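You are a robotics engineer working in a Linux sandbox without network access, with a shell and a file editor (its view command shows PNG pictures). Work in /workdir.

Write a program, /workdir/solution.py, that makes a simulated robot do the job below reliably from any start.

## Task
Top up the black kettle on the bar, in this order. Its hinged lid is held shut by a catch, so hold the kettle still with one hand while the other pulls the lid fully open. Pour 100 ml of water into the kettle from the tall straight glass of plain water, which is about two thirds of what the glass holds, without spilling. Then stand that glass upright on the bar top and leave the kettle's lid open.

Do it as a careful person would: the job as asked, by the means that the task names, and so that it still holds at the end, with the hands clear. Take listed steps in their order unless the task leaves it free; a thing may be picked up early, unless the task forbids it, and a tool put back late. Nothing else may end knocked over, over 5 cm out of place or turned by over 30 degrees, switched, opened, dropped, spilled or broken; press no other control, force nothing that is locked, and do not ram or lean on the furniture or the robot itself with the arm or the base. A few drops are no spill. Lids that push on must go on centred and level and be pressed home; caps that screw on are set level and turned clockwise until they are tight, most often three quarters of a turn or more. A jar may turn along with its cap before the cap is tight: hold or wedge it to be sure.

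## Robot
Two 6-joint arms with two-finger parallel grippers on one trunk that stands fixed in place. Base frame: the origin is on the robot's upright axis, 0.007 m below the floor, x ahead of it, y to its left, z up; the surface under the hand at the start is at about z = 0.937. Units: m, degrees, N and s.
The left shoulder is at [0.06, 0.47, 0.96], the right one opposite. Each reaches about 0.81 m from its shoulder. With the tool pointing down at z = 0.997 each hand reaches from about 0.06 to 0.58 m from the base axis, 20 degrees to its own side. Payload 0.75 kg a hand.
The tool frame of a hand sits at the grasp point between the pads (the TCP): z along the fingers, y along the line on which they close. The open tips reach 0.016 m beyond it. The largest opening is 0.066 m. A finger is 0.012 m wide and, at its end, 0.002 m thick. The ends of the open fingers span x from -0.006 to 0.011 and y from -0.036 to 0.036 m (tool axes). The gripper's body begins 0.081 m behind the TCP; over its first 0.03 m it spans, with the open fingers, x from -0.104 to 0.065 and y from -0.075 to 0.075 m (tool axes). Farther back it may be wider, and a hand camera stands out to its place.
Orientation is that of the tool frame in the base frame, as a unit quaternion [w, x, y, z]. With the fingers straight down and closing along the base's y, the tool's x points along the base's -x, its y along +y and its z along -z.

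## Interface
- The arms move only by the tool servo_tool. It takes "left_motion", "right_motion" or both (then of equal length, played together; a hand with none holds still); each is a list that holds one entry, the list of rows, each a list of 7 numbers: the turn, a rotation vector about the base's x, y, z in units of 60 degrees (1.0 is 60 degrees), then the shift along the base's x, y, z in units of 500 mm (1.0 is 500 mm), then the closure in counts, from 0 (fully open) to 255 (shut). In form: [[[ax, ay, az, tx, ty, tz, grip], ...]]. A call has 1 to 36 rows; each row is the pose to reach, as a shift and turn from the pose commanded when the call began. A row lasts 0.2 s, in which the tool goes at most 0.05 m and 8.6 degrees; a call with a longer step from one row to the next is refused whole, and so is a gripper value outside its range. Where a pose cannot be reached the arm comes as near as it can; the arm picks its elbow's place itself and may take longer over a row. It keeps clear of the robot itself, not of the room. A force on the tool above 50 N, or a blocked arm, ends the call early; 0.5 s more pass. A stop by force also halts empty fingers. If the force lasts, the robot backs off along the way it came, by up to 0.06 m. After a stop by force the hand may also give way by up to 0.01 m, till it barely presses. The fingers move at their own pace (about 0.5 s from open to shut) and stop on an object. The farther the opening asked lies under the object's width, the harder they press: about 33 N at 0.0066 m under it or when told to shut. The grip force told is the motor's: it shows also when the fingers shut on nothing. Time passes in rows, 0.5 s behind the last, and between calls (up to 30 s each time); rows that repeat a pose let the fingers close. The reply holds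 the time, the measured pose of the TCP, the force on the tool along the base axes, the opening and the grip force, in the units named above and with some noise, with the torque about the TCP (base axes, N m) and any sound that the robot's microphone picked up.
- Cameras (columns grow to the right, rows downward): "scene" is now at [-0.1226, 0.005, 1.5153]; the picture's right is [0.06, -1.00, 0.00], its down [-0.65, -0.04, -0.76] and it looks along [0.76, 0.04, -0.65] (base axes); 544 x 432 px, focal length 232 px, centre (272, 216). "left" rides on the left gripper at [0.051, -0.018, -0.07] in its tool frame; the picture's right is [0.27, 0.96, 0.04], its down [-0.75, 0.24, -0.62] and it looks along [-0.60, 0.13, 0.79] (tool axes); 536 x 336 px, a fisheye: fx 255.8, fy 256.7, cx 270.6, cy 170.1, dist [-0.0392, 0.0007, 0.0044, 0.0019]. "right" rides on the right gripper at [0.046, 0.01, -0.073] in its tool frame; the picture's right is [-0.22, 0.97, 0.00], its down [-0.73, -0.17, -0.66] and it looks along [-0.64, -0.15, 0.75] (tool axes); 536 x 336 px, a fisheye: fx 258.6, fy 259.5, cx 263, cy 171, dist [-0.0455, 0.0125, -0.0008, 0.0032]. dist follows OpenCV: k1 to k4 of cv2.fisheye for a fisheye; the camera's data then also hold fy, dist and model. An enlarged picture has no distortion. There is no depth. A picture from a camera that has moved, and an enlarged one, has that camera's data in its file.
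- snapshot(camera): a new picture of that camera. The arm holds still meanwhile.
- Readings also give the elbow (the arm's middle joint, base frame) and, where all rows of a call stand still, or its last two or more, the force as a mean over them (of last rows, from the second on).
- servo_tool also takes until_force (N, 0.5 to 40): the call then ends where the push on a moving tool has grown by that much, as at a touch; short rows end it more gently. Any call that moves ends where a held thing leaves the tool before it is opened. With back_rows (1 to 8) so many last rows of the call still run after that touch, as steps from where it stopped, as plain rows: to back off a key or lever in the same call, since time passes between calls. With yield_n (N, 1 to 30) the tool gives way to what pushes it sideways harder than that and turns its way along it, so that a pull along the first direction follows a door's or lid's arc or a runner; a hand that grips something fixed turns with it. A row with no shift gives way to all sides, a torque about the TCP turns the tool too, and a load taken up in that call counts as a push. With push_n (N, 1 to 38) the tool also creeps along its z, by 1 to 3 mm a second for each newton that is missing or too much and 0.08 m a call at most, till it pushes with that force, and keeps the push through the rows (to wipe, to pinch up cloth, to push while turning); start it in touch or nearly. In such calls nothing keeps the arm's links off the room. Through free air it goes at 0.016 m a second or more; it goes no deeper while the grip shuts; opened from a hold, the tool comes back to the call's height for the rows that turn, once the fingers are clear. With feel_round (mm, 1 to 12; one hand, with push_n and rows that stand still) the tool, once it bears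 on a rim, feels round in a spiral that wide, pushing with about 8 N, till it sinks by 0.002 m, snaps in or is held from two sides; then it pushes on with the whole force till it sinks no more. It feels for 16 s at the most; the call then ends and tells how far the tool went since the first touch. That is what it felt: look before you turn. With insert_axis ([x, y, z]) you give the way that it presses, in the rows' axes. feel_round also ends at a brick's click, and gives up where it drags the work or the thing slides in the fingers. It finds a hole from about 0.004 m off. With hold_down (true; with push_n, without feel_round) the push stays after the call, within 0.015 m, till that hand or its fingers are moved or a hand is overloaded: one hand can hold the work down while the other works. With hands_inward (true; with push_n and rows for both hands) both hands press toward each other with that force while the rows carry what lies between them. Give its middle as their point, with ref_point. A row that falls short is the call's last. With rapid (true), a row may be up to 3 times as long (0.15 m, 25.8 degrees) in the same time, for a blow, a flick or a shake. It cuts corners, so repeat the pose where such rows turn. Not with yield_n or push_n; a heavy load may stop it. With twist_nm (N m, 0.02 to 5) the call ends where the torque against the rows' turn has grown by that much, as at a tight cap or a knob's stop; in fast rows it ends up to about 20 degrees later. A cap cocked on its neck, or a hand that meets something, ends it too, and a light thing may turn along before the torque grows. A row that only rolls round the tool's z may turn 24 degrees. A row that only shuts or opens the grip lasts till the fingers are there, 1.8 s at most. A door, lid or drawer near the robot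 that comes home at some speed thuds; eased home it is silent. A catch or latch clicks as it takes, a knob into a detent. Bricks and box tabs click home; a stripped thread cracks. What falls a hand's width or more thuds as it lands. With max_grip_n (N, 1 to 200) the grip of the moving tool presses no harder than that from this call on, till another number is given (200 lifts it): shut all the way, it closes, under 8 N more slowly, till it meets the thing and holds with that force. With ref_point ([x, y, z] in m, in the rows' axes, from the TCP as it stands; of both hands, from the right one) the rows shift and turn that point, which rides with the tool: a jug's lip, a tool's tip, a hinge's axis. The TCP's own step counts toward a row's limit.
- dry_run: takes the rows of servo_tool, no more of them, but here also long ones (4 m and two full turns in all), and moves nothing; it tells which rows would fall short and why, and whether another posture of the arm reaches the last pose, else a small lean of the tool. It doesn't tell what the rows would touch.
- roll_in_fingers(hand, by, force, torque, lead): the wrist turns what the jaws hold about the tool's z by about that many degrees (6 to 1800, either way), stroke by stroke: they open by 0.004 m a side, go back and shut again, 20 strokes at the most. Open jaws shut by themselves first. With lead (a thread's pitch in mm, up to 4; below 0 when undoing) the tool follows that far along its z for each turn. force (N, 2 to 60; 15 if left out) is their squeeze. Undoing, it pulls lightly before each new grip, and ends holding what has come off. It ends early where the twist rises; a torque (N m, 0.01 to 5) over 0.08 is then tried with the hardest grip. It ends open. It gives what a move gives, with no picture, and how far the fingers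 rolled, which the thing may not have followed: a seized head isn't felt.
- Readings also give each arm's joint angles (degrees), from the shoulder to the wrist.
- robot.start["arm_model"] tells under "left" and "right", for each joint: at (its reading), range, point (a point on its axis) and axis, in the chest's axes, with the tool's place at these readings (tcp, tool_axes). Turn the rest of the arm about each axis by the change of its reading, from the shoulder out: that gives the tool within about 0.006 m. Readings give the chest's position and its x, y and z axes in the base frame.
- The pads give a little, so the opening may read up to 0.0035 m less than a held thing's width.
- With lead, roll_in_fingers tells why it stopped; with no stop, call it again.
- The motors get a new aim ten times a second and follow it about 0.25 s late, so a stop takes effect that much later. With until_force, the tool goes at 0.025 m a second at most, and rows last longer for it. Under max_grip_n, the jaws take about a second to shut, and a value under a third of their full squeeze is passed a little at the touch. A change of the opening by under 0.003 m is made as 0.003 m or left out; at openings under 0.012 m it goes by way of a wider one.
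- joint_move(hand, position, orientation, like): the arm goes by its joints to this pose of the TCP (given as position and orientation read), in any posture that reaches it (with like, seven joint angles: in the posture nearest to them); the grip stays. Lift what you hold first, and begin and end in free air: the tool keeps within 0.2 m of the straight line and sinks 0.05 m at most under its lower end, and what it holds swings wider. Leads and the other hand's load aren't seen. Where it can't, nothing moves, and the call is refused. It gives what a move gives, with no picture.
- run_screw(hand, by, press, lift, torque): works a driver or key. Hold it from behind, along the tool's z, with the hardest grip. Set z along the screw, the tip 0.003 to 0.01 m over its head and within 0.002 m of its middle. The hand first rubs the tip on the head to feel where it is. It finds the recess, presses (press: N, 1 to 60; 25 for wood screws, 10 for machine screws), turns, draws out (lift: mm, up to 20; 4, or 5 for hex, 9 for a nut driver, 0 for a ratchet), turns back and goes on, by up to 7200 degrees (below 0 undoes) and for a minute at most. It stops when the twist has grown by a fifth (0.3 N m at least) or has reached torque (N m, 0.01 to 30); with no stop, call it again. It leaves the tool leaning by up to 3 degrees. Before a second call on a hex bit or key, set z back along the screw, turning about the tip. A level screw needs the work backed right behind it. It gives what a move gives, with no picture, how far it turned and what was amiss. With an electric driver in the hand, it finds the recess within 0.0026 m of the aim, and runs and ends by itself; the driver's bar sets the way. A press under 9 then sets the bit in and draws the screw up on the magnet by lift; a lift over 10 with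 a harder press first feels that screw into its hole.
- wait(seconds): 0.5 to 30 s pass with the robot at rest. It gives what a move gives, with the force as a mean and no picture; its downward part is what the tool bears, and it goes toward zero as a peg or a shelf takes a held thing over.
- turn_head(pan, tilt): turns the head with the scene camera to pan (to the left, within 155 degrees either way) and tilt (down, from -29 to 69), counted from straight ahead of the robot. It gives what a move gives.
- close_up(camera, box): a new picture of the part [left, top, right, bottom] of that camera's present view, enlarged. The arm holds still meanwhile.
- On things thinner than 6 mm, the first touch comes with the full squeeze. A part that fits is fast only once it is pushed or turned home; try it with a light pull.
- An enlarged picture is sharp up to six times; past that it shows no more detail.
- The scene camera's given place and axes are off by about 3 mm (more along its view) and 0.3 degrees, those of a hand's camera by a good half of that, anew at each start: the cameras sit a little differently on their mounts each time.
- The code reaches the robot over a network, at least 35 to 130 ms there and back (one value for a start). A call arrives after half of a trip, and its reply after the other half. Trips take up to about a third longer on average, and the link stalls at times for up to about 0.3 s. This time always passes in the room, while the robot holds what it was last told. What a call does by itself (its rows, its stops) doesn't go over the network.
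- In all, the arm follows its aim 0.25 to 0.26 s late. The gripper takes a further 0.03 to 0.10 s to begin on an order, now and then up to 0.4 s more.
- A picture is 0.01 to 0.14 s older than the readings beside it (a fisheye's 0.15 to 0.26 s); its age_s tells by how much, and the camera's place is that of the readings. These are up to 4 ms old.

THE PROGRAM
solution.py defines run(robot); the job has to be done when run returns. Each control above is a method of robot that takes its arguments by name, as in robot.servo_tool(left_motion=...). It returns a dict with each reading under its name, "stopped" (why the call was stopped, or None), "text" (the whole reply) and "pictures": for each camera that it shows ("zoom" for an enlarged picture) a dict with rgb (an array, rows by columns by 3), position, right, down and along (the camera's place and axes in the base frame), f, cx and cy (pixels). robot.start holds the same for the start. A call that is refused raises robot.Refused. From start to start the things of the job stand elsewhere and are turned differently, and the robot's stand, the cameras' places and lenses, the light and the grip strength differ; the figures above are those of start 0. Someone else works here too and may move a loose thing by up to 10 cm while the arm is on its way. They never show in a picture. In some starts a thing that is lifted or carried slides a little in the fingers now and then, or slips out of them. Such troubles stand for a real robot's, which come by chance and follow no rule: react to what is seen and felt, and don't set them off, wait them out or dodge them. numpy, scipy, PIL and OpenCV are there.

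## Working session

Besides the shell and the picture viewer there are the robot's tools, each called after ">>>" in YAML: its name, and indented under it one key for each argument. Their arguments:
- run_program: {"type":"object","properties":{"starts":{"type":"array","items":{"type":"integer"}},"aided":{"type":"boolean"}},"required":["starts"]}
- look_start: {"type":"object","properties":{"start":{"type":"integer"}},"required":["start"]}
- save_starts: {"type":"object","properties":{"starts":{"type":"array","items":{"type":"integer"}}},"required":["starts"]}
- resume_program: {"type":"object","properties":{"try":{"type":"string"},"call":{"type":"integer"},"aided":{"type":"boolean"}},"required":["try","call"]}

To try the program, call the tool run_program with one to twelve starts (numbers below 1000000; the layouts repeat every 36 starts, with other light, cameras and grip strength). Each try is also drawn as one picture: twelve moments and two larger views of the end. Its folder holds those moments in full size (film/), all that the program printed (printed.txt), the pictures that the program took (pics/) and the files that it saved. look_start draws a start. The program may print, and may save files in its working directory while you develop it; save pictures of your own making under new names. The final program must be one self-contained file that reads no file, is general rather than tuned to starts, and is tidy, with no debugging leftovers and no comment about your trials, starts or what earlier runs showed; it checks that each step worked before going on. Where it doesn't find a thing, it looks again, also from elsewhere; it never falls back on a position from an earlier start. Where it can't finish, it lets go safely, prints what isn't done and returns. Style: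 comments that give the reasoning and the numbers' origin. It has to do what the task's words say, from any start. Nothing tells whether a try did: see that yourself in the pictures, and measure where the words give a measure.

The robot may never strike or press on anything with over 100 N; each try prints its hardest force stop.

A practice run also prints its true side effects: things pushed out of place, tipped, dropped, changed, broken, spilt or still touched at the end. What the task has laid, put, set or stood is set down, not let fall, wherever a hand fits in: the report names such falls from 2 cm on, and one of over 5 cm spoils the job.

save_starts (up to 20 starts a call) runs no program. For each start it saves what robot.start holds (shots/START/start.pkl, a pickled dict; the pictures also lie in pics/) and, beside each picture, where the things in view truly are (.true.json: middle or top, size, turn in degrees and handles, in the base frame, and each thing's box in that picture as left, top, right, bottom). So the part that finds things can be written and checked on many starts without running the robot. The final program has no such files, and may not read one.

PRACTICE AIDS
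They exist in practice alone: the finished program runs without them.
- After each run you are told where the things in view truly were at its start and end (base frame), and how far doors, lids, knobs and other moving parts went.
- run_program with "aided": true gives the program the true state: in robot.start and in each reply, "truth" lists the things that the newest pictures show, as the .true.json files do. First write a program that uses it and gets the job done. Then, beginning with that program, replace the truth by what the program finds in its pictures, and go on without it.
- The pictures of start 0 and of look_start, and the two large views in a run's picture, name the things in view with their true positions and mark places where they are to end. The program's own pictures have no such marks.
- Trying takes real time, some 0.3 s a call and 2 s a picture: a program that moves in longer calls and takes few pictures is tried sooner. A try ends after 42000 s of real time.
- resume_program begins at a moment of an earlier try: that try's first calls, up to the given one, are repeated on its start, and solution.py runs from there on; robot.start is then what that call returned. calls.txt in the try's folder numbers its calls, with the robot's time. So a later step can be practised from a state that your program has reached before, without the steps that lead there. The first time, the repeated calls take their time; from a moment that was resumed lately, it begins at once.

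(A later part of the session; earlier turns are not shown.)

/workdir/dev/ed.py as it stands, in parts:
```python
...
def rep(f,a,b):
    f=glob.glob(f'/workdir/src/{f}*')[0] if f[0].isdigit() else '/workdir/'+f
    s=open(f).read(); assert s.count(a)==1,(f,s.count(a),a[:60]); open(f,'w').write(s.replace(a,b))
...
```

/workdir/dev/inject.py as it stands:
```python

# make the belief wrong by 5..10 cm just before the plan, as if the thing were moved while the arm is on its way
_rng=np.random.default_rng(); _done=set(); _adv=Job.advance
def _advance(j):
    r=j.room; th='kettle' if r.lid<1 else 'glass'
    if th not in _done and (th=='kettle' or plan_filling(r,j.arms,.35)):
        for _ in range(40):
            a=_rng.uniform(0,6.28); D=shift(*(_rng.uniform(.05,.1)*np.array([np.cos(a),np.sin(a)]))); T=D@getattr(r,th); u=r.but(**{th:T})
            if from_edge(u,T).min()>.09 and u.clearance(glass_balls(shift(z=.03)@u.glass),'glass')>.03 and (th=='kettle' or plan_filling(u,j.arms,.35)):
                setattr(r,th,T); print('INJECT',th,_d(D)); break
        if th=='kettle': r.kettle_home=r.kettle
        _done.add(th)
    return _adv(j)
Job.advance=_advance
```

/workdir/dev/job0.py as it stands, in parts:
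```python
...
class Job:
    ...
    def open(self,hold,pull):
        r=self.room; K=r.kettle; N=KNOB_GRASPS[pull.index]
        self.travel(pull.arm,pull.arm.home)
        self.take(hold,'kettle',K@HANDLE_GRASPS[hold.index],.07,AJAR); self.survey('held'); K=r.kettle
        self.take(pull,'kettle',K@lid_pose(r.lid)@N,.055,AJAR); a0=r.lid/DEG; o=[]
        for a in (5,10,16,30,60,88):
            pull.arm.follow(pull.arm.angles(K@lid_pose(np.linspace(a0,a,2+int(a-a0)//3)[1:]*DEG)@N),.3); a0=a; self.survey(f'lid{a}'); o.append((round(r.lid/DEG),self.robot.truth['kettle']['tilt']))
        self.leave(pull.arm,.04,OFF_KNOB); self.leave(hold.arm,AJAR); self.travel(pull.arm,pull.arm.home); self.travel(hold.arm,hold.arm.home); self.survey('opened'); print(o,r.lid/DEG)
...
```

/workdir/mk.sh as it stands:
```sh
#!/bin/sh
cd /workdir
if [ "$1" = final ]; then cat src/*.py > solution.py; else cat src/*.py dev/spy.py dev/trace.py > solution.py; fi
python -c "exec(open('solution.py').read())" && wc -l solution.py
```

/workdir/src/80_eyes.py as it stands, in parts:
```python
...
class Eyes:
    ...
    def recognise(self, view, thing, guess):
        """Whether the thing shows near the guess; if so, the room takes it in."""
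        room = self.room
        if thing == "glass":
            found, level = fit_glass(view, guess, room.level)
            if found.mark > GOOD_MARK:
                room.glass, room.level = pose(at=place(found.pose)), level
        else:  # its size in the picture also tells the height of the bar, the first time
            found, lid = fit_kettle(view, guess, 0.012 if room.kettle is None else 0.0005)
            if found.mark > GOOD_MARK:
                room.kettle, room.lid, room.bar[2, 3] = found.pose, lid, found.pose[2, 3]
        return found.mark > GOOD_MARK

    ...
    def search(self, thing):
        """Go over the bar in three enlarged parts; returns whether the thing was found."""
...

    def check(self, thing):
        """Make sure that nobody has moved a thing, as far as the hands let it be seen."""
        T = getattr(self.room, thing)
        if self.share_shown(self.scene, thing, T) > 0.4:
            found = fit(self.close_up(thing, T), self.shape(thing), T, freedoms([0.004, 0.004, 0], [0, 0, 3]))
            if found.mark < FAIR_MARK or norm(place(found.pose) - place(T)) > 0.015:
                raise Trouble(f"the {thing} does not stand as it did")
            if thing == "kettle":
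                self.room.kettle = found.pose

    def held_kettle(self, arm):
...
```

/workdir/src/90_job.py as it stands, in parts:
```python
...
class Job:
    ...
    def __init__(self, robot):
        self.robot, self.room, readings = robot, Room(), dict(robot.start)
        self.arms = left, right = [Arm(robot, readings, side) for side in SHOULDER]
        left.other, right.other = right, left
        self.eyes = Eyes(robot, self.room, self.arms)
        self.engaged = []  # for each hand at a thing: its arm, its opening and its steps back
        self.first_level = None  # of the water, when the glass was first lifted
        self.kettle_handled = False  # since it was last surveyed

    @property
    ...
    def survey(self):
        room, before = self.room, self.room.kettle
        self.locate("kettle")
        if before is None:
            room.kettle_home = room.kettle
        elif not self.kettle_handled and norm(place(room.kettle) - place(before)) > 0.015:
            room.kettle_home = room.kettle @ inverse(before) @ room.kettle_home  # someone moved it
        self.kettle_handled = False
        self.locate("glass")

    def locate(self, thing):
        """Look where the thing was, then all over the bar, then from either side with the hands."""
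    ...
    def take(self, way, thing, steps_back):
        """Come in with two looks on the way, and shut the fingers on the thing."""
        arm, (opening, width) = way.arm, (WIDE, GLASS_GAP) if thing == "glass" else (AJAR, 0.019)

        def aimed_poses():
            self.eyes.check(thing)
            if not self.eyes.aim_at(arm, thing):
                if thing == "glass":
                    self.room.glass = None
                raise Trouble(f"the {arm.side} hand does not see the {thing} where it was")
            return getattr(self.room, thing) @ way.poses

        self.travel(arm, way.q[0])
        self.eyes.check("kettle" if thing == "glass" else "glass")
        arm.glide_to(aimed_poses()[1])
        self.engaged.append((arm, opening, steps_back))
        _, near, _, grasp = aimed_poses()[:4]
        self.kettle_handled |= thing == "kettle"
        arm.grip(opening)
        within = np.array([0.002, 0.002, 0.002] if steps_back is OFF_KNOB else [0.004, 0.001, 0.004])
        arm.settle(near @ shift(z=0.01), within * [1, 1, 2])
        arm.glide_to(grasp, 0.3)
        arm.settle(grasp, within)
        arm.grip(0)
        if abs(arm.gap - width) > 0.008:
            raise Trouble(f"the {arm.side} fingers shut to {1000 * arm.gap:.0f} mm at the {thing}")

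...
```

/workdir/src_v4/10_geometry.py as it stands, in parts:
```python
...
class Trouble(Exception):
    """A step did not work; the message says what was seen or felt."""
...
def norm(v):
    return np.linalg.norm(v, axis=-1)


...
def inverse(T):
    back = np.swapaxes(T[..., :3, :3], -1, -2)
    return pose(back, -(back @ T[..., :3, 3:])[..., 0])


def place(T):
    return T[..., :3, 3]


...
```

```bash
cd /workdir && cat dev/s.sh; cat dev/trace.py; for r in runs/053_*; do echo == $r; grep -h -i "^.\{0,12\}check \|aim_at" $r/log.txt | cut -c1-170; done
```

```text
#!/bin/sh
# short log of a run
grep -v '^  #' runs/$1/log.txt | grep -v 'aim kettle \[0.[6-9].*True\|check \[0.[5-9]\|rec kettle \[0.[6-9]\|guess kettle\|rec glass \[0.[7-9]\|TRUTH  K' | cut -c1-${2:-110}
import time as _t, traceback as _tb
PICS=[]; S=None; J=None; OUT=[]
def _wrap(owner,name,after=None,before=None):
    f=owner[name] if isinstance(owner,dict) else getattr(owner,name)
    def g(*a,**k):
        if before: before(*a,**k)
        r=f(*a,**k)
        if after: after(r,*a,**k)
        return r
    owner.__setitem__(name,g) if isinstance(owner,dict) else setattr(owner,name,g)
_last=[]
_wrap(globals(),'fit',lambda r,v,sh,g,fr,*a:_last.append((r,v,g,fr)))
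def _d(D): return fm(np.r_[place(D)*1e3,bearing(D[:3,0])/DEG],0)
def _err(thing):
    r=J.room
    if thing=='kettle' and 'kettle' in S.truth and r.kettle is not None: return fm(np.r_[(place(r.kettle)-place(S.K()))*1e3,bearing((inverse(S.K())@r.kettle)[:3,0])/DEG],0)+f" lid {r.lid/DEG:.0f}/{S.truth['kettle lid']['now']} tilt {S.truth['kettle']['tilt']}"
    if thing=='glass' and r.glass is not None: return (fm((place(r.glass)-place(S.G()))*1e3,0) if 'tall glass' in S.truth else '')+f' level {r.level*1e3:.1f}'
    return _d(r.kettle)+f' lid {r.lid/DEG:.0f}' if thing=='kettle' and r.kettle is not None else ''
def _keep(tag,n,text,**k):
    if not _last: return log(tag,'no look')
    f,v,g,fr=max(_last[-n:],key=lambda x:x[0].support); r=J.room; pic=dict(v.picture); pic['rgb']=cv2.imencode('.png',pic['rgb'])[1]
    log(f'P{len(PICS)}',tag,[round(x[0].mark,2) for x in _last[-n:]],round(f.support),text)
    PICS.append(dict(tag=tag,pic=pic,fit=tuple(f),guess=g,freedom=fr,room=dict(vars(r)),truth=dict(S.truth),tools=[a.tool for a in J.arms],gaps=[a.gap for a in J.arms],balls=[a.balls(a.q) for a in J.arms],**k)); _last.clear()
_wrap(Eyes,'recognise',lambda r,e,v,th,g:_keep('rec '+th,1,f'{r} '+_err(th)))
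_wrap(Eyes,'guesses',lambda r,e,v,th:_keep('guess '+th,8,''),lambda *a:_last.clear())
_wrap(Eyes,'aim_at',lambda r,e,a,th:_keep('aim '+th,2 if th=='glass' else 7,f'{r} {a.side} {fm(a.offsets[:6]/DEG)} {fm(a.offsets[6:]*1e3)} '+(_err(th) if th=='glass' else ''),side=a.side))
def _guard(name,fn):
    f=getattr(Eyes,name)
    def g(*a):
        _last.clear(); r=None
        try: r=f(*a); return r
        finally: fn(r,*a)
    setattr(Eyes,name,g)
_guard('check',lambda r,e,th:_keep('check' if th=='kettle' else 'check glass',1,_err(th)+f' sh{e.share_shown(e.scene,th,getattr(e.room,th)):.2f}'+(f' d{1e3*norm(place(_last[-1][0].pose)-place(_last[-1][2])):.0f}' if _last else '')))
_guard('held_kettle',lambda r,e,a:_keep('follow',1,_err('kettle')+f'/{tilt_of(r)/DEG:.1f}',side=a.side))
def _g(r,e,a):
    f,v,g,fr=_last[-7]; D=inverse(g)@a.tool@a.load; _last[:]=[(x[0]._replace(support=float(np.allclose(x[0].pose,a.tool@a.load))),*x[1:]) for x in _last]; G=a.tool@a.load; t=S.truth.get('tall glass',{})
    _keep('gauge',7,f"slip {fm((carry(D,GRIP_HEIGHT*Z)-GRIP_HEIGHT*Z)*1e3)} {fm(rotvec(D)/DEG)} tilt {np.arccos(min(1,G[2,2]))/DEG:.1f}/{t.get('tilt')} "+(fm((carry(G,.075*Z)-t['centre'])*1e3,0) if t else '')+f' burden {burden(a.q):.2f}',side=a.side)
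_guard('check_load',_g)
_hl=[]
def _rl(r,v,T,e):
    if J.room.carried: _hl.append(r); PICS[-1]['level']=r; log(f'LEVEL {r*1e3:.1f} expected {e*1e3:.1f}')
_wrap(globals(),'read_level',_rl)
MOVES=[]
def _pl(r,a,aims,**k):
    if len(aims): MOVES.append((a.side,a.read_angles(),np.array(aims[-8:]),a.load is not None,a.closure,a.reading('contact_force')))
_wrap(Arm,'play',_pl)
def desc(G): return f"({bearing(G[:3,2])/DEG%360:.0f},{-np.arcsin(G[2,2])/DEG:.0f},z{G[2,3]:.2f})"
_goal=[]
def _lead(j,w,th,b):
    if w:
        D=w.poses[-3]@inverse(w.poses[3]); _goal[:]=[(th,getattr(j.room,th)@D)]; log('LEAD',th,w.arm.side,desc(w.poses[3]),round(w.merit,2),_d(D))
        OUT.append(f'{w.arm.side[0]}{bearing(D[:3,0])/DEG:.0f}' if th=='kettle' else 'G'+w.arm.side[0])
_wrap(Job,'lead',None,_lead)
def _sv(r,j):
    if _goal: th,T=_goal.pop(); log('SLID err',_d(inverse(T)@getattr(j.room,th)))
_wrap(Job,'survey',_sv)
_wrap(Job,'open_lid',None,lambda j,h,p:(OUT.append('O'),log('OPEN',h.arm.side,desc(h.poses[3]),round(h.merit,2),desc(p.poses[3]),round(p.merit,2))))
_lv=[]
import sys as _sys
def _fo(r,a,st,F):
    if F[2]>0:
        L=_sys._getframe(2).f_locals
        if S.truth and L['effort']>8: S.zoom(place(a.tool),6)
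        log('CATCH',L['effort'],round((a.tool[2,3]-L['shut'][2,3])*1e3),round(norm(a.reading('contact_force'))),*([S.truth['kettle']['tilt'],S.truth['kettle lid']['now']] if S.truth else []))
_wrap(Arm,'strain',_fo)
_wrap(Job,'fill',None,lambda j,w:(OUT.append('P'+w.arm.side[0]),_lv.append(j.room.level),log('FILL',w.arm.side,desc(w.poses[3]),round(w.merit,2))))
_wrap(Job,'pour',None,lambda j,a,st:log('POUR',fm(st[:2]/DEG,0),st[2]))
def _w(r,a,sec):
    if sec>=3:
        G=a.tool@a.load
        if S.truth: S.zoom(carry(G,.12*Z),4)
        log('TIPPED',round(np.arccos(G[2,2])/DEG,1),'lip',fm(carry(inverse(J.room.kettle)@G,.15*Z)*1e3,0))
_wrap(Arm,'wait',_w)

_seen=[]
def print(*a):
    log(*a); k=str(a[0])[:20]; _seen.append(k)
    if _seen.count(k)<3: _print(*[str(x)[:90] if str(x).startswith('Trouble') else x for x in a])
STOP=None
def _sw(r,a,*x):
    if _sys._getframe(2).f_code.co_name=='open_lid':
        if S.truth: S.zoom(carry(J.room.kettle,.15*Z),4)
        log('SWING',fm((a.read_angles()-a.aim)/DEG),*([S.truth['kettle lid']['now'],'tilt',S.truth['kettle']['tilt']] if S.truth else []))
_wrap(Arm,'glide_through',_sw)
_wrap(Job,'lead',lambda r,j,w,th,b:S.truth and th=='kettle' and S.zoom(carry(j.room.kettle,.15*Z),4,'led'))
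class _Start:
    def __init__(s,r):
        s.r=r; s.Refused=r.Refused; st=dict(r.wait(seconds=0.5)); st['pictures']={}; tr=[]
        for c in('left','right','scene'): x=r.snapshot(camera=c); st['pictures'][c]=x['pictures'][c]; tr+=x.get('truth',[])
        st['truth']=tr; s.start=st
    def __getattr__(s,n): return getattr(s.r,n)
def run(robot):
    global S,J
    if 'left' not in robot.start.get('pictures',{}) or 'scene' not in robot.start['pictures']: robot=_Start(robot)
    if STOP: f=Job.advance; Job.advance=lambda j:not STOP(j) and f(j)
    S=Spy(robot); J=Job(S)
    try: J.work()
    except Exception: print([l[:150] for l in _tb.format_exc().splitlines() if '^^' not in l][-7:])
    finally:
        print(*OUT,fm(np.array(_hl)*1e3+1.5),'scene',fm(np.array(_lv[:1]+[J.room.level])*1e3)); _pk.dump(PICS,open('pics.pkl','wb')); _pk.dump(MOVES,open('moves.pkl','wb'))
== runs/053_start147
P4 check glass [0.81] 167 [-3 -1 2] level 73.4 sh1.00 d0
P5 check [0.64] 206 [-2 0 -1 -1] lid 0/-0.0 tilt 0 sh1.00 d0
P7 check [0.64] 210 [-2 0 -1 -0] lid 0/-0.0 tilt 0 sh1.00 d0
P9 check glass [0.82] 168 [-3 -1 2] level 73.4 sh1.00 d0
P10 check [0.64] 180 [-2 -0 -1 -1] lid 0/-0.0 tilt 0 sh0.83 d0
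P12 check [0.57] 120 [-2 -0 -1 -1] lid 0/-0.0 tilt 0 sh0.70 d0
P17 check glass [0.8] 161 [-4 -2 2] level 73.7 sh1.00 d0
P18 check [0.52] 144 [-2 -1 -0 -1] lid 82/81.9 tilt 0 sh1.00 d1
P20 check [0.55] 167 [-2 -1 -0 -1] lid 82/81.9 tilt 0 sh1.00 d0
P29 check [0.66] 243 [-3 1 -1 0] lid 82/81.9 tilt 0 sh1.00 d0
P30 check glass [0.79] 145 [-5 -2 3] level 73.4 sh0.88 d0
P32 check glass [0.79] 125 [-5 3 3] level 73.4 sh0.70 d5
P36 check [0.65] 236 [-3 1 -1 0] lid 82/81.9 tilt 0 sh1.00 d0
P39 check [0.65] 237 [-3 1 -1 0] lid 82/81.9 tilt 0 sh1.00 d0
P45 check glass [0.8] 165 [-5 -2 3] level 29.6 sh1.00 d0
P46 check [0.63] 227 [-3 1 -1 1] lid 82/81.9 tilt 0 sh1.00 d0
P48 check [0.64] 227 [-3 1 -1 1] lid 82/81.9 tilt 0 sh1.00 d0
== runs/053_start151
P4 check glass [0.72] 155 [0 1 -1] level 72.2 sh0.92 d0
P5 check [0.7] 260 [-0 -0 -2 1] lid 0/-0.0 tilt 0 sh1.00 d0
P7 check [0.71] 264 [-0 -0 -2 1] lid 0/-0.0 tilt 0 sh1.00 d0
P9 check glass [0.74] 86 [0 1 -1] level 72.2 sh0.48 d0
check no look
check no look
P15 check glass [0.77] 186 [-1 1 -0] level 72.2 sh1.00 d0
P16 check [0.61] 208 [-0 -1 -2 -2] lid 82/81.9 tilt 0 sh0.99 d0
P18 check [0.63] 185 [-0 -1 -2 -2] lid 82/81.9 tilt 0 sh0.85 d0
P32 check glass [0.76] 181 [-1 1 0] level 72.2 sh1.00 d0
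P33 check [0.58] 176 [1 1 -2 0] lid 82/81.8 tilt 0 sh1.00 d0
P35 check [0.61] 192 [1 1 -2 -0] lid 82/81.8 tilt 0 sh1.00 d0
P45 check [0.52] 160 [0 3 -2 4] lid 82/81.9 tilt 0 sh1.00 d0
P46 check glass [0.78] 189 [-2 1 0] level 72.2 sh1.00 d0
P48 check glass [0.77] 183 [-1 7 0] level 72.2 sh1.00 d6
P52 check [0.53] 169 [0 3 -2 4] lid 82/81.9 tilt 0 sh1.00 d0
P55 check [0.5] 151 [1 3 -2 4] lid 82/81.9 tilt 0 sh1.00 d1
P61 check glass [0.71] 167 [-2 1 1] level 33.8 sh1.00 d0
P62 check [0.53] 169 [1 3 -2 4] lid 82/81.9 tilt 0 sh1.00 d0
P64 check [0.52] 163 [1 3 -2 4] lid 82/81.9 tilt 0 sh1.00 d0
P73 check glass [0.7] 163 [-2 1 1] level 33.2 sh1.00 d0
P74 check [0.6] 185 [2 1 -3 -1] lid 82/81.9 tilt 0 sh1.00 d0
P76 check [0.62] 198 [2 1 -3 -1] lid 82/81.9 tilt 0 sh1.00 d0
== runs/053_start163
P4 check glass [0.71] 178 [-5 -2 -2] level 72.8 sh1.00 d0
P5 check [0.69] 257 [-4 1 -3 -0] lid 0/-0.0 tilt 0 sh1.00 d0
P7 check [0.69] 255 [-4 1 -3 -0] lid 0/-0.0 tilt 0 sh1.00 d0
P15 check glass [0.7] 180 [-6 -2 -1] level 72.8 sh1.00 d0
P16 check [0.57] 186 [0 1 -3 2] lid 0/-0.0 tilt 0 sh1.00 d1
P18 check [0.59] 195 [-1 1 -3 1] lid 0/-0.0 tilt 0 sh1.00 d1
P20 check glass [0.74] 169 [-6 -2 -1] level 72.8 sh0.87 d0
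P21 check [0.56] 159 [-0 1 -3 1] lid 0/-0.0 tilt 0 sh0.88 d1
P23 check [0.56] 143 [0 1 -3 2] lid 0/-0.0 tilt 0 sh0.80 d0
P28 check [0.62] 218 [-1 1 -4 1] lid 82/81.8 tilt 0 sh1.00 d0
P29 check glass [0.72] 185 [-6 -3 -0] level 72.8 sh0.98 d0
P31 check glass [0.7] 161 [-4 -3 -0] level 72.8 sh0.88 d2
P35 check [0.62] 219 [-1 1 -4 1] lid 82/81.8 tilt 0 sh1.00 d0
P38 check [0.61] 209 [-1 1 -4 1] lid 82/81.8 tilt 0 sh1.00 d0
P41 check [0.6] 208 [-1 1 -4 1] lid 82/81.8 tilt 0 sh1.00 d0
P47 check glass [0.69] 175 [-7 -3 -0] level 33.8 sh1.00 d0
P48 check [0.65] 233 [-0 1 -4 1] lid 82/81.8 tilt 0 sh1.00 d0
P50 check [0.64] 230 [-0 1 -4 1] lid 82/81.8 tilt 0 sh1.00 d0
== runs/053_start170
P4 check glass [0.76] 212 [-6 2 5] level 73.7 sh1.00 d0
P5 check [0.71] 252 [-7 4 2 -0] lid 0/-0.0 tilt 0 sh1.00 d0
P7 check [0.72] 254 [-7 4 2 -0] lid 0/-0.0 tilt 0 sh1.00 d0
P18 check glass [0.76] 211 [-7 1 6] level 73.4 sh1.00 d0
P19 check [0.68] 246 [-6 3 2 -0] lid 0/-0.0 tilt 0 sh1.00 d0
P21 check [0.69] 253 [-6 3 2 -0] lid 0/-0.0 tilt 0 sh1.00 d0
P23 check glass [0.75] 208 [-7 1 6] level 73.4 sh1.00 d0
P24 check [0.61] 133 [-6 5 2 2] lid 0/-0.0 tilt 0 sh0.63 d2
P26 check [0.6] 97 [-3 6 2 4] lid 0/-0.0 tilt 0 sh0.48 d3
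P33 check [0.64] 229 [-5 4 2 -0] lid 82/82.0 tilt 0 sh1.00 d0
P34 check glass [0.74] 185 [-7 1 6] level 73.4 sh0.88 d0
P36 check glass [0.76] 154 [-5 0 6] level 73.4 sh0.78 d2
P40 check [0.62] 220 [-5 4 2 -0] lid 82/82.0 tilt 0 sh1.00 d0
P43 check [0.63] 220 [-5 4 2 -0] lid 82/81.9 tilt 0 sh1.00 d0
P49 check glass [0.71] 191 [-7 -0 7] level 35.3 sh1.00 d0
P50 check [0.65] 235 [-5 4 2 -0] lid 82/81.9 tilt 0 sh1.00 d0
P52 check [0.66] 236 [-5 4 2 -0] lid 82/81.9 tilt 0 sh0.99 d0
```

```bash
cd /workdir && cp -r src src_v5 && cat dev/ed.py && python - <<'E'
exec(open('dev/ed.py').read())
rep('80','''    def check(self, thing):
''','''    def miss(self, thing):
        """Give up the step, since a thing is not where it was. If it shows elsewhere, the
        hands will go round that place."""
        if not self.search(thing) and thing == "glass":
            self.room.glass = None
        raise Trouble(f"the {thing} is not seen where it was")

    def check(self, thing):
''')
rep('80','''                raise Trouble(f"the {thing} does not stand as it did")
''','''                self.miss(thing)
''')
rep('90','''                if thing == "glass":
                    self.room.glass = None
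                raise Trouble(f"the {arm.side} hand does not see the {thing} where it was")
''','''                self.eyes.miss(thing)
''')
rep('90','''        self.kettle_handled = False  # since it was last surveyed
''','''        self.untouched = None  # the kettle's pose at the last survey, till a hand takes it
''')
rep('90','''        room, before = self.room, self.room.kettle
        self.locate("kettle")
        if before is None:
            room.kettle_home = room.kettle
        elif not self.kettle_handled and norm(place(room.kettle) - place(before)) > 0.015:
            room.kettle_home = room.kettle @ inverse(before) @ room.kettle_home  # someone moved it
        self.kettle_handled = False
''','''        room, before = self.room, self.untouched
        self.locate("kettle")
        if room.kettle_home is None:
            room.kettle_home = room.kettle
        elif before is not None and norm(place(room.kettle) - place(before)) > 0.015:
            room.kettle_home = room.kettle @ inverse(before) @ room.kettle_home  # someone moved it
        self.untouched = room.kettle
''')
rep('90','''        self.kettle_handled |= thing == "kettle"
''','''        if thing == "kettle":
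            self.untouched = None
''')
E
sed -i 's/shift(z=.03)@u.glass/shift(z=.06)@u.glass/' dev/inject.py; cat src/60_room.py
```

```text
import glob
def rep(f,a,b):
    f=glob.glob(f'/workdir/src/{f}*')[0] if f[0].isdigit() else '/workdir/'+f
    s=open(f).read(); assert s.count(a)==1,(f,s.count(a),a[:60]); open(f,'w').write(s.replace(a,b))
def cut(f,a,z,b):
    """replace from a up to (not including) z"""
    f=glob.glob(f'/workdir/src/{f}*')[0] if f[0].isdigit() else '/workdir/'+f
    s=open(f).read(); assert s.count(a)==1,(f,s.count(a),a[:60]); i=s.index(a); j=s.index(z,i+1) if z else len(s); open(f,'w').write(s[:i]+b+s[j:])
# ---------------------------------------------------------------- the room, and ways through it
BAR_HALF = np.array([0.3725, 0.605])  # half the bar top's depth and width
DICE = np.random.default_rng(0)


class Room:
    """What is known to stand where. The bar's frame lies in the middle of its top."""

    def __init__(self):
        self.bar = self.kettle = self.kettle_home = self.glass = None
        self.lid, self.level = 0.0, USUAL_LEVEL
        self.carried = False  # while the glass is, self.glass tells where it stood

    def to_fixtures(self, points):
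        """The distance to the bar top and to the zones where the bar's other things are kept."""
        x, y, z = np.moveaxis(carry(inverse(self.bar), points), -1, 0)
        glasses = z - 0.16  # till it is found, the water glass may stand anywhere
        if self.glass is not None:  # the others stand at the back, and not close to it
            glasses = np.maximum(to_corner(0.08 - x, glasses),
                                 0.085 - norm((points - place(self.glass))[..., :2]))
        flasks = np.maximum(to_corner(0.02 - x, y + 0.32), z - 0.25)
        return np.min([z, glasses, flasks, 0.25 - x, to_corner(0.13 - x, 0.45 - y),
                       to_corner(-0.13 - x, y + 0.56)], 0)

    def distance(self, points, without=None):
        """The distance to the nearest obstacle, leaving out the thing that is named."""
        distance = self.to_fixtures(points)
        if without != "kettle" and self.kettle is not None:
            p = carry(inverse(self.kettle), points)
            distance = np.min([distance, to_kettle(p, self.lid), to_switch(p)], 0)
        if without != "glass" and self.glass is not None and not self.carried:
            distance = np.minimum(distance, to_glass(carry(inverse(self.glass), points)))
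        return distance

    def clearance(self, balls, without=None):
        return (self.distance(balls[0], without) - balls[1]).min(-1)

    def astray(self, kettles):
        """How far these poses are from the kettle's home; 1 is the task's 5 cm or 30 degrees."""
        change, spots = inverse(self.kettle_home) @ kettles, [(0, 0, 0), (0.031, 0, 0)]  # axis, middle
        return np.maximum(norm(carry(change, spots) - spots).max(-1) / 0.05,
                          np.abs(bearing(change[..., :3, 0])) / (30 * DEG))

    def but(self, **changes):
        other = Room()
        vars(other).update(vars(self), **changes)
        return other


def apart(moving, still):
    """The least distance between two sets of balls."""
    return (norm(moving[0][..., None, :] - still[0]) - still[1] - moving[1][:, None]).min((-1, -2))


def glass_balls(T):
    """Balls that cover the glass at pose T: a row along it, and its two edges."""
    edges = lathe(np.array([(0.027, 0.003), (0.029, GLASS_HEIGHT - 0.003)]), 12).reshape(-1, 3)
    row = np.linspace(0.02, GLASS_HEIGHT - 0.02, 8)[:, None] * Z
    return carry(T, np.r_[row, edges]), np.r_[np.full(8, 0.032), np.full(len(edges), 0.004)]


def joint_line(a, b):
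    """Joint angles from a (left out) to b. The wrist goes through straight on its own."""
    if a[4] * b[4] < 0:
        flip = np.tile(a + (b - a) * a[4] / (a[4] - b[4]), (3, 1))
        flip[:, 4] = np.sign([a[4], 0, b[4]]) * 12 * DEG
        return np.r_[joint_line(a, flip[0]), flip[1:], joint_line(flip[2], b)]
    return np.linspace(a, b, 2 + int(sweep(b - a) / 0.02))[1:]


def sweep(change):
    """About how far a change of joint angles moves the hand: each joint's lever (m)."""
    return norm(change * [0.6, 0.6, 0.45, 0.15, 0.2, 0.1])


def chain_to(node, previous):
    """The nodes on the way to this one, from dijkstra's table of predecessors."""
    return chain_to(previous[node], previous) + [node] if node >= 0 else []


def waypoints(arm, ends, count=500):
    """Random joint angles with the hand about as at either end: above the way between them, or
    nearer to the shoulder."""
    tools, like = tool_pose(arm.side, ends), DICE.integers(2, size=count)
    spots = DICE.dirichlet([0.5, 0.5], count) @ place(tools) + DICE.normal(0.09 * Z, 0.09, (count, 3))
    spots += DICE.uniform(0, 0.35, (count, 1)) * (SHOULDER[arm.side] - spots) * [1, 1, 0]
    poses = twist(np.c_[spots, DICE.normal(0, [0.25, 0.25, 0.6], (count, 3))]) @ pose(tools[like, :3, :3])
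    q = arm.angles(poses, np.sign(ends[like, 4]))
    return q[leeway(q) > 4 * DEG]


def join(ends, targets, reach):
    """Grow a tree from either end toward the targets and toward the other tree till they meet
    (RRT-Connect). Returns the corners of the way, or None."""
    trees, parents = [[end] for end in ends], [[-1], [-1]]

    def grow(k, target):
        nearest = np.argmin(sweep(trees[k] - target))
        trees[k].append(reach(trees[k][nearest], target))
        parents[k].append(nearest)
        return trees[k][-1]

    for turn_of, target in zip(cycle((0, 1)), [ends[1], *targets]):
        tip = grow(turn_of, target)
        if np.array_equal(grow(1 - turn_of, tip), tip):
            out, back = ([tree[i] for i in chain_to(len(tree) - 1, up)] for tree, up in zip(trees, parents))
            return out + back[-2::-1]
    return None


def route(arm, goal, clearance):
    """Joint angles on a free way to the goal.

    If it can, it keeps 3.5 cm clear, which covers a hand that is off by 6 degrees; near its
    ends it is content with what there is.
    """
    ends = np.array([arm.q, goal])
    at_ends = np.maximum(clearance(ends), [-np.inf, 0.004])

    def reach(a, b):  # how far the straight way is free; it cannot end at a straight wrist
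        q = joint_line(a, b)
        wanted = np.minimum(margin, (at_ends - 0.004 + 0.1 * sweep(q[:, None] - ends)).min(1))
        free = np.logical_and.accumulate(clearance(q) > wanted)
        return b if free[-1] else np.r_[[a], q[free & (np.abs(q[:, 4]) > 10 * DEG)]][-1]

    for margin in (0.035, 0.025, 0.015):
        corners = join(ends, waypoints(arm, ends), reach)
        if corners:
            break
    else:
        raise Trouble(f"the {arm.side} arm has no free way")
    path = np.concatenate([ends[:1], *map(joint_line, corners, corners[1:])])
    for shares in DICE.beta(0.6, 0.6, (40, 2)):  # short cuts
        i, k = (np.sort(shares) * (len(path) - 1)).round().astype(int)
        a, b = path[i], path[k]
        gain = sweep(np.diff(path[i:k + 1], axis=0)).sum() - sweep(b - a)
        if gain > 0.01 and a[4] * b[4] and np.array_equal(reach(a, b), b):
            path = np.r_[path[:i + 1], joint_line(a, b), path[k + 1:]]
    return path[1:]
```

```bash
cd /workdir && ./mk.sh && cat dev/inject.py >> solution.py
```

```text
1981 solution.py
```

>>> run_program:
  starts: [147,163,170,26]
  aided: true

```text
start 147: the program ran to its end; ended at 630 s after 293 calls; force stops 0; side effects: kettle was pushed out of place; picture: runs/054_start147/film.png
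truly, at the start (base frame, m): kettle middle [0.379, -0.086, 1.027], turned -152.0 degrees; kettle lid middle [0.404, -0.073, 1.128], turned to -0.0 degrees (shut 0.0, open 82.0); tall glass middle [0.609, 0.307, 1.005], turned 136.0 degrees; bar top top [0.635, 0.004, 0.93], turned -94.0 degrees; light switch rocker middle [0.453, -0.746, 1.292], turned to 7.0 degrees (shut -7.0, open 7.0); green bottle cap middle [0.678, -0.528, 1.023], turned -120.0 degrees; hip flask cap middle [0.686, -0.428, 1.022], turned -113.0 degrees; green-capped bottle middle [0.678, -0.528, 0.976], turned -120.0 degrees; round hip flask middle [0.686, -0.428, 0.977], turned -113.0 degrees
truly, at the end (base frame, m): kettle middle [0.414, -0.24, 1.027], turned -114.0 degrees; kettle lid middle [0.406, -0.26, 1.186], turned to 81.9 degrees (shut 0.0, open 82.0); tall glass middle [0.612, 0.313, 1.005], turned 139.0 degrees; bar top top [0.635, 0.004, 0.93], turned -94.0 degrees; kettle switch middle [0.316, -0.222, 0.952], turned to 0.0 degrees (shut 0.0, open 14.0); light switch rocker middle [0.453, -0.746, 1.292], turned to 7.0 degrees (shut -7.0, open 7.0)
truly, parts that move: kettle lid turns from 0 (shut) to 82 (open) degrees: -0 at the start, -0 to 82 on the way, 81.9 at the end; light switch rocker turns from -7 (shut) to 7 (open) degrees: 7 at the start, 7 to 7 on the way, 7 at the end; top left bar cupboard drawer slides from 0 (shut) to 455 (open) mm: 0 at the start, 0 to 0 on the way, 0 at the end; kettle switch turns from 0 (shut) to 14 (open) degrees: -0 at the start, -0 to -0 on the way, 0 at the end; right bar cupboard drawer slides from 0 (shut) to 455 (open) mm: 0 at the start, 0 to 0 on the way, 0 at the end; gift box lid turns from 0 (shut) to 170 (open) degrees: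 -0 at the start, -0 to -0 on the way, -0 at the end; atomiser button slides from 0 (shut) to 4 (open) mm: -0 at the start, -0 to -0 on the way, -0 at the end; second left bar cupboard drawer slides from 0 (shut) to 455 (open) mm: 0 at the start, 0 to 0 on the way, 0 at the end
INJECT kettle [61 -74 0 0]
Trouble: the kettle is not seen where it was
INJECT glass [57 80 0 0]
Trouble: the glass is not seen where it was
Trouble: the glass has slid by 15 mm in the fingers
Done: about 105 ml poured.
O r-30 O r74 Pl Pl Pl r-45 [72.8 58.7 35.6] scene [73.7 33.5]

start 163: the program ran to its end; ended at 257 s after 111 calls; force stops 0; side effects: kettle was pushed out of place; picture: runs/054_start163/film.png
truly, at the start (base frame, m): kettle middle [0.422, 0.005, 1.021], turned -94.0 degrees; kettle lid middle [0.424, 0.033, 1.122], turned to -0.0 degrees (shut 0.0, open 82.0); tall glass middle [0.416, 0.39, 0.998], turned 4.0 degrees; bar top top [0.651, 0.189, 0.923], turned -87.0 degrees; light switch rocker middle [0.563, -0.577, 1.286], turned to 7.0 degrees (shut -7.0, open 7.0); top left bar cupboard drawer middle [0.506, 0.481, 0.771], slid to 0.0 (shut 0.0, open 0.455)
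truly, at the end (base frame, m): kettle middle [0.394, 0.055, 1.021], turned -107.0 degrees; kettle lid middle [0.388, 0.034, 1.18], turned to 81.8 degrees (shut 0.0, open 82.0); tall glass middle [0.416, 0.39, 0.998], turned 4.0 degrees; kettle switch middle [0.294, 0.06, 0.945], turned to 0.0 degrees (shut 0.0, open 14.0); top left bar cupboard drawer middle [0.506, 0.481, 0.771], slid to 0.0 (shut 0.0, open 0.455); light switch rocker middle [0.563, -0.577, 1.286], turned to 7.0 degrees (shut -7.0, open 7.0); mixing glass middle [0.79, 0.238, 0.998], turned -101.0 degrees
truly, parts that move: kettle lid turns from 0 (shut) to 82 (open) degrees: -0 at the start, -0 to 82 on the way, 81.8 at the end; light switch rocker turns from -7 (shut) to 7 (open) degrees: 7 at the start, 7 to 7 on the way, 7 at the end; top left bar cupboard drawer slides from 0 (shut) to 455 (open) mm: 0 at the start, 0 to 0 on the way, 0 at the end; kettle switch turns from 0 (shut) to 14 (open) degrees: -0 at the start, -0 to -0 on the way, 0 at the end; right bar cupboard drawer slides from 0 (shut) to 455 (open) mm: 0 at the start, 0 to 0 on the way, 0 at the end; gift box lid turns from 0 (shut) to 170 (open) degrees: -0 at the start, -0 to -0 on the way, -0 at the end
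INJECT kettle [-48 40 0 0]
Trouble: the kettle is not seen where it was
INJECT glass [44 -69 0 0]
['  File "solution.py", line 1914, in <lambda>', "    _guard('check',lambda r,e,th:_keep('check' if th=='kettle' else 'check glass',1,_err(th)+f' sh{e.share_shown(e.scene,th,getattr(e.room,th)):.2f}'+", '  File "solution.py", line 1403, in share_shown', '    points = carry(T, self.shape(thing)(carry(inverse(T), view.eye))[:, :3])', '  File "solution.py", line 67, in inverse', '    back = np.swapaxes(T[..., :3, :3], -1, -2)', "TypeError: 'NoneType' object is not subscriptable"]
r-15 r-0 O Pl [] scene [72.2 72.2]

start 170: the program ran to its end; ended at 290 s after 132 calls; force stops 0; side effects: highball tipped; spilled 148 ml or g; kettle was pushed out of place; something was spilt; picture: runs/054_start170/film.png
truly, at the start (base frame, m): kettle middle [0.483, -0.011, 1.024], turned -45.0 degrees; kettle lid middle [0.464, 0.01, 1.124], turned to -0.0 degrees (shut 0.0, open 82.0); tall glass middle [0.534, 0.445, 1.001], turned 166.0 degrees; bar top top [0.659, 0.157, 0.926], turned -91.0 degrees; light switch rocker middle [0.513, -0.6, 1.289], turned to 7.0 degrees (shut -7.0, open 7.0); kettle switch middle [0.432, -0.096, 0.948], turned to -0.0 degrees (shut 0.0, open 14.0)
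truly, at the end (base frame, m): kettle middle [0.397, -0.026, 1.024], turned -118.0 degrees; kettle lid middle [0.387, -0.045, 1.182], turned to 81.7 degrees (shut 0.0, open 82.0); tall glass middle [0.667, 0.623, 0.957], turned 79.0 degrees; bar top top [0.659, 0.157, 0.926], turned -91.0 degrees; top left bar cupboard drawer middle [0.537, 0.459, 0.773], slid to 0.0 (shut 0.0, open 0.455); footed glass middle [0.816, 0.504, 0.984], turned -136.0 degrees; light switch rocker middle [0.513, -0.6, 1.289], turned to 7.0 degrees (shut -7.0, open 7.0); second left bar cupboard drawer middle [0.537, 0.459, 0.63], slid to 0.0 (shut 0.0, open 0.455); mixing glass middle [0.88, 0.259, 1.0], turned -31.0 degrees
truly, parts that move: kettle lid turns from 0 (shut) to 82 (open) degrees: -0 at the start, -0 to 82 on the way, 81.7 at the end; light switch rocker turns from -7 (shut) to 7 (open) degrees: 7 at the start, 7 to 7 on the way, 7 at the end; kettle switch turns from 0 (shut) to 14 (open) degrees: -0 at the start, -0 to -0 on the way, 0 at the end; right bar cupboard drawer slides from 0 (shut) to 455 (open) mm: 0 at the start, 0 to 0 on the way, 0 at the end; gift box lid turns from 0 (shut) to 170 (open) degrees: -0 at the start, -0 to -0 on the way, -0 at the end; top left bar cupboard drawer slides from 0 (shut) to 455 (open) mm: 0 at the start, 0 to 0 on the way, 0 at the end; second left bar cupboard drawer slides from 0 (shut) to 455 (open) mm: 0 at the start, 0 to 0 on the way, 0 at the end
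INJECT kettle [30 -49 0 0]
Trouble: the kettle is not seen where it was
INJECT glass [71 14 0 0]
['  File "solution.py", line 1914, in <lambda>', "    _guard('check',lambda r,e,th:_keep('check' if th=='kettle' else 'check glass',1,_err(th)+f' sh{e.share_shown(e.scene,th,getattr(e.room,th)):.2f}'+", '  File "solution.py", line 1403, in share_shown', '    points = carry(T, self.shape(thing)(carry(inverse(T), view.eye))[:, :3])', '  File "solution.py", line 67, in inverse', '    back = np.swapaxes(T[..., :3, :3], -1, -2)', "TypeError: 'NoneType' object is not subscriptable"]
r-75 r-75 O Pl [] scene [73.4 73.4]

start 26: the program ran to its end; ended at 301 s after 133 calls; force stops 0; side effects: kettle was pushed out of place; picture: runs/054_start26/film.png
truly, at the start (base frame, m): kettle middle [0.483, -0.011, 1.024], turned -45.0 degrees; kettle lid middle [0.464, 0.01, 1.124], turned to -0.0 degrees (shut 0.0, open 82.0); tall glass middle [0.534, 0.445, 1.001], turned 166.0 degrees; bar top top [0.659, 0.157, 0.926], turned -91.0 degrees; light switch rocker middle [0.513, -0.6, 1.289], turned to 7.0 degrees (shut -7.0, open 7.0); kettle switch middle [0.432, -0.096, 0.948], turned to -0.0 degrees (shut 0.0, open 14.0)
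truly, at the end (base frame, m): kettle middle [0.36, -0.016, 1.024], turned -119.0 degrees; kettle lid middle [0.35, -0.035, 1.182], turned to 81.8 degrees (shut 0.0, open 82.0); tall glass middle [0.534, 0.445, 1.001], turned 166.0 degrees; bar top top [0.659, 0.157, 0.926], turned -91.0 degrees; top left bar cupboard drawer middle [0.537, 0.459, 0.773], slid to 0.0 (shut 0.0, open 0.455); light switch rocker middle [0.513, -0.6, 1.289], turned to 7.0 degrees (shut -7.0, open 7.0); footed glass middle [0.816, 0.504, 0.984], turned -136.0 degrees; kettle switch middle [0.264, 0.011, 0.948], turned to 0.0 degrees (shut 0.0, open 14.0); second left bar cupboard drawer middle [0.537, 0.459, 0.63], slid to 0.0 (shut 0.0, open 0.455); mixing glass middle [0.88, 0.259, 1.0], turned -31.0 degrees
truly, parts that move: kettle lid turns from 0 (shut) to 82 (open) degrees: -0 at the start, -0 to 82 on the way, 81.8 at the end; light switch rocker turns from -7 (shut) to 7 (open) degrees: 7 at the start, 7 to 7 on the way, 7 at the end; kettle switch turns from 0 (shut) to 14 (open) degrees: -0 at the start, -0 to -0 on the way, 0 at the end; gift box lid turns from 0 (shut) to 170 (open) degrees: -0 at the start, -0 to -0 on the way, -0 at the end; right bar cupboard drawer slides from 0 (shut) to 455 (open) mm: 0 at the start, 0 to 0 on the way, 0 at the end; top left bar cupboard drawer slides from 0 (shut) to 455 (open) mm: 0 at the start, 0 to 0 on the way, 0 at the end; second left bar cupboard drawer slides from 0 (shut) to 455 (open) mm: 0 at the start, 0 to 0 on the way, 0 at the end
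INJECT kettle [-89 43 0 0]
Trouble: the kettle is not seen where it was
INJECT glass [36 -90 0 0]
['  File "solution.py", line 1914, in <lambda>', "    _guard('check',lambda r,e,th:_keep('check' if th=='kettle' else 'check glass',1,_err(th)+f' sh{e.share_shown(e.scene,th,getattr(e.room,th)):.2f}'+", '  File "solution.py", line 1403, in share_shown', '    points = carry(T, self.shape(thing)(carry(inverse(T), view.eye))[:, :3])', '  File "solution.py", line 67, in inverse', '    back = np.swapaxes(T[..., :3, :3], -1, -2)', "TypeError: 'NoneType' object is not subscriptable"]
r-75 r-75 O Pl [] scene [73.4 73.4]
```

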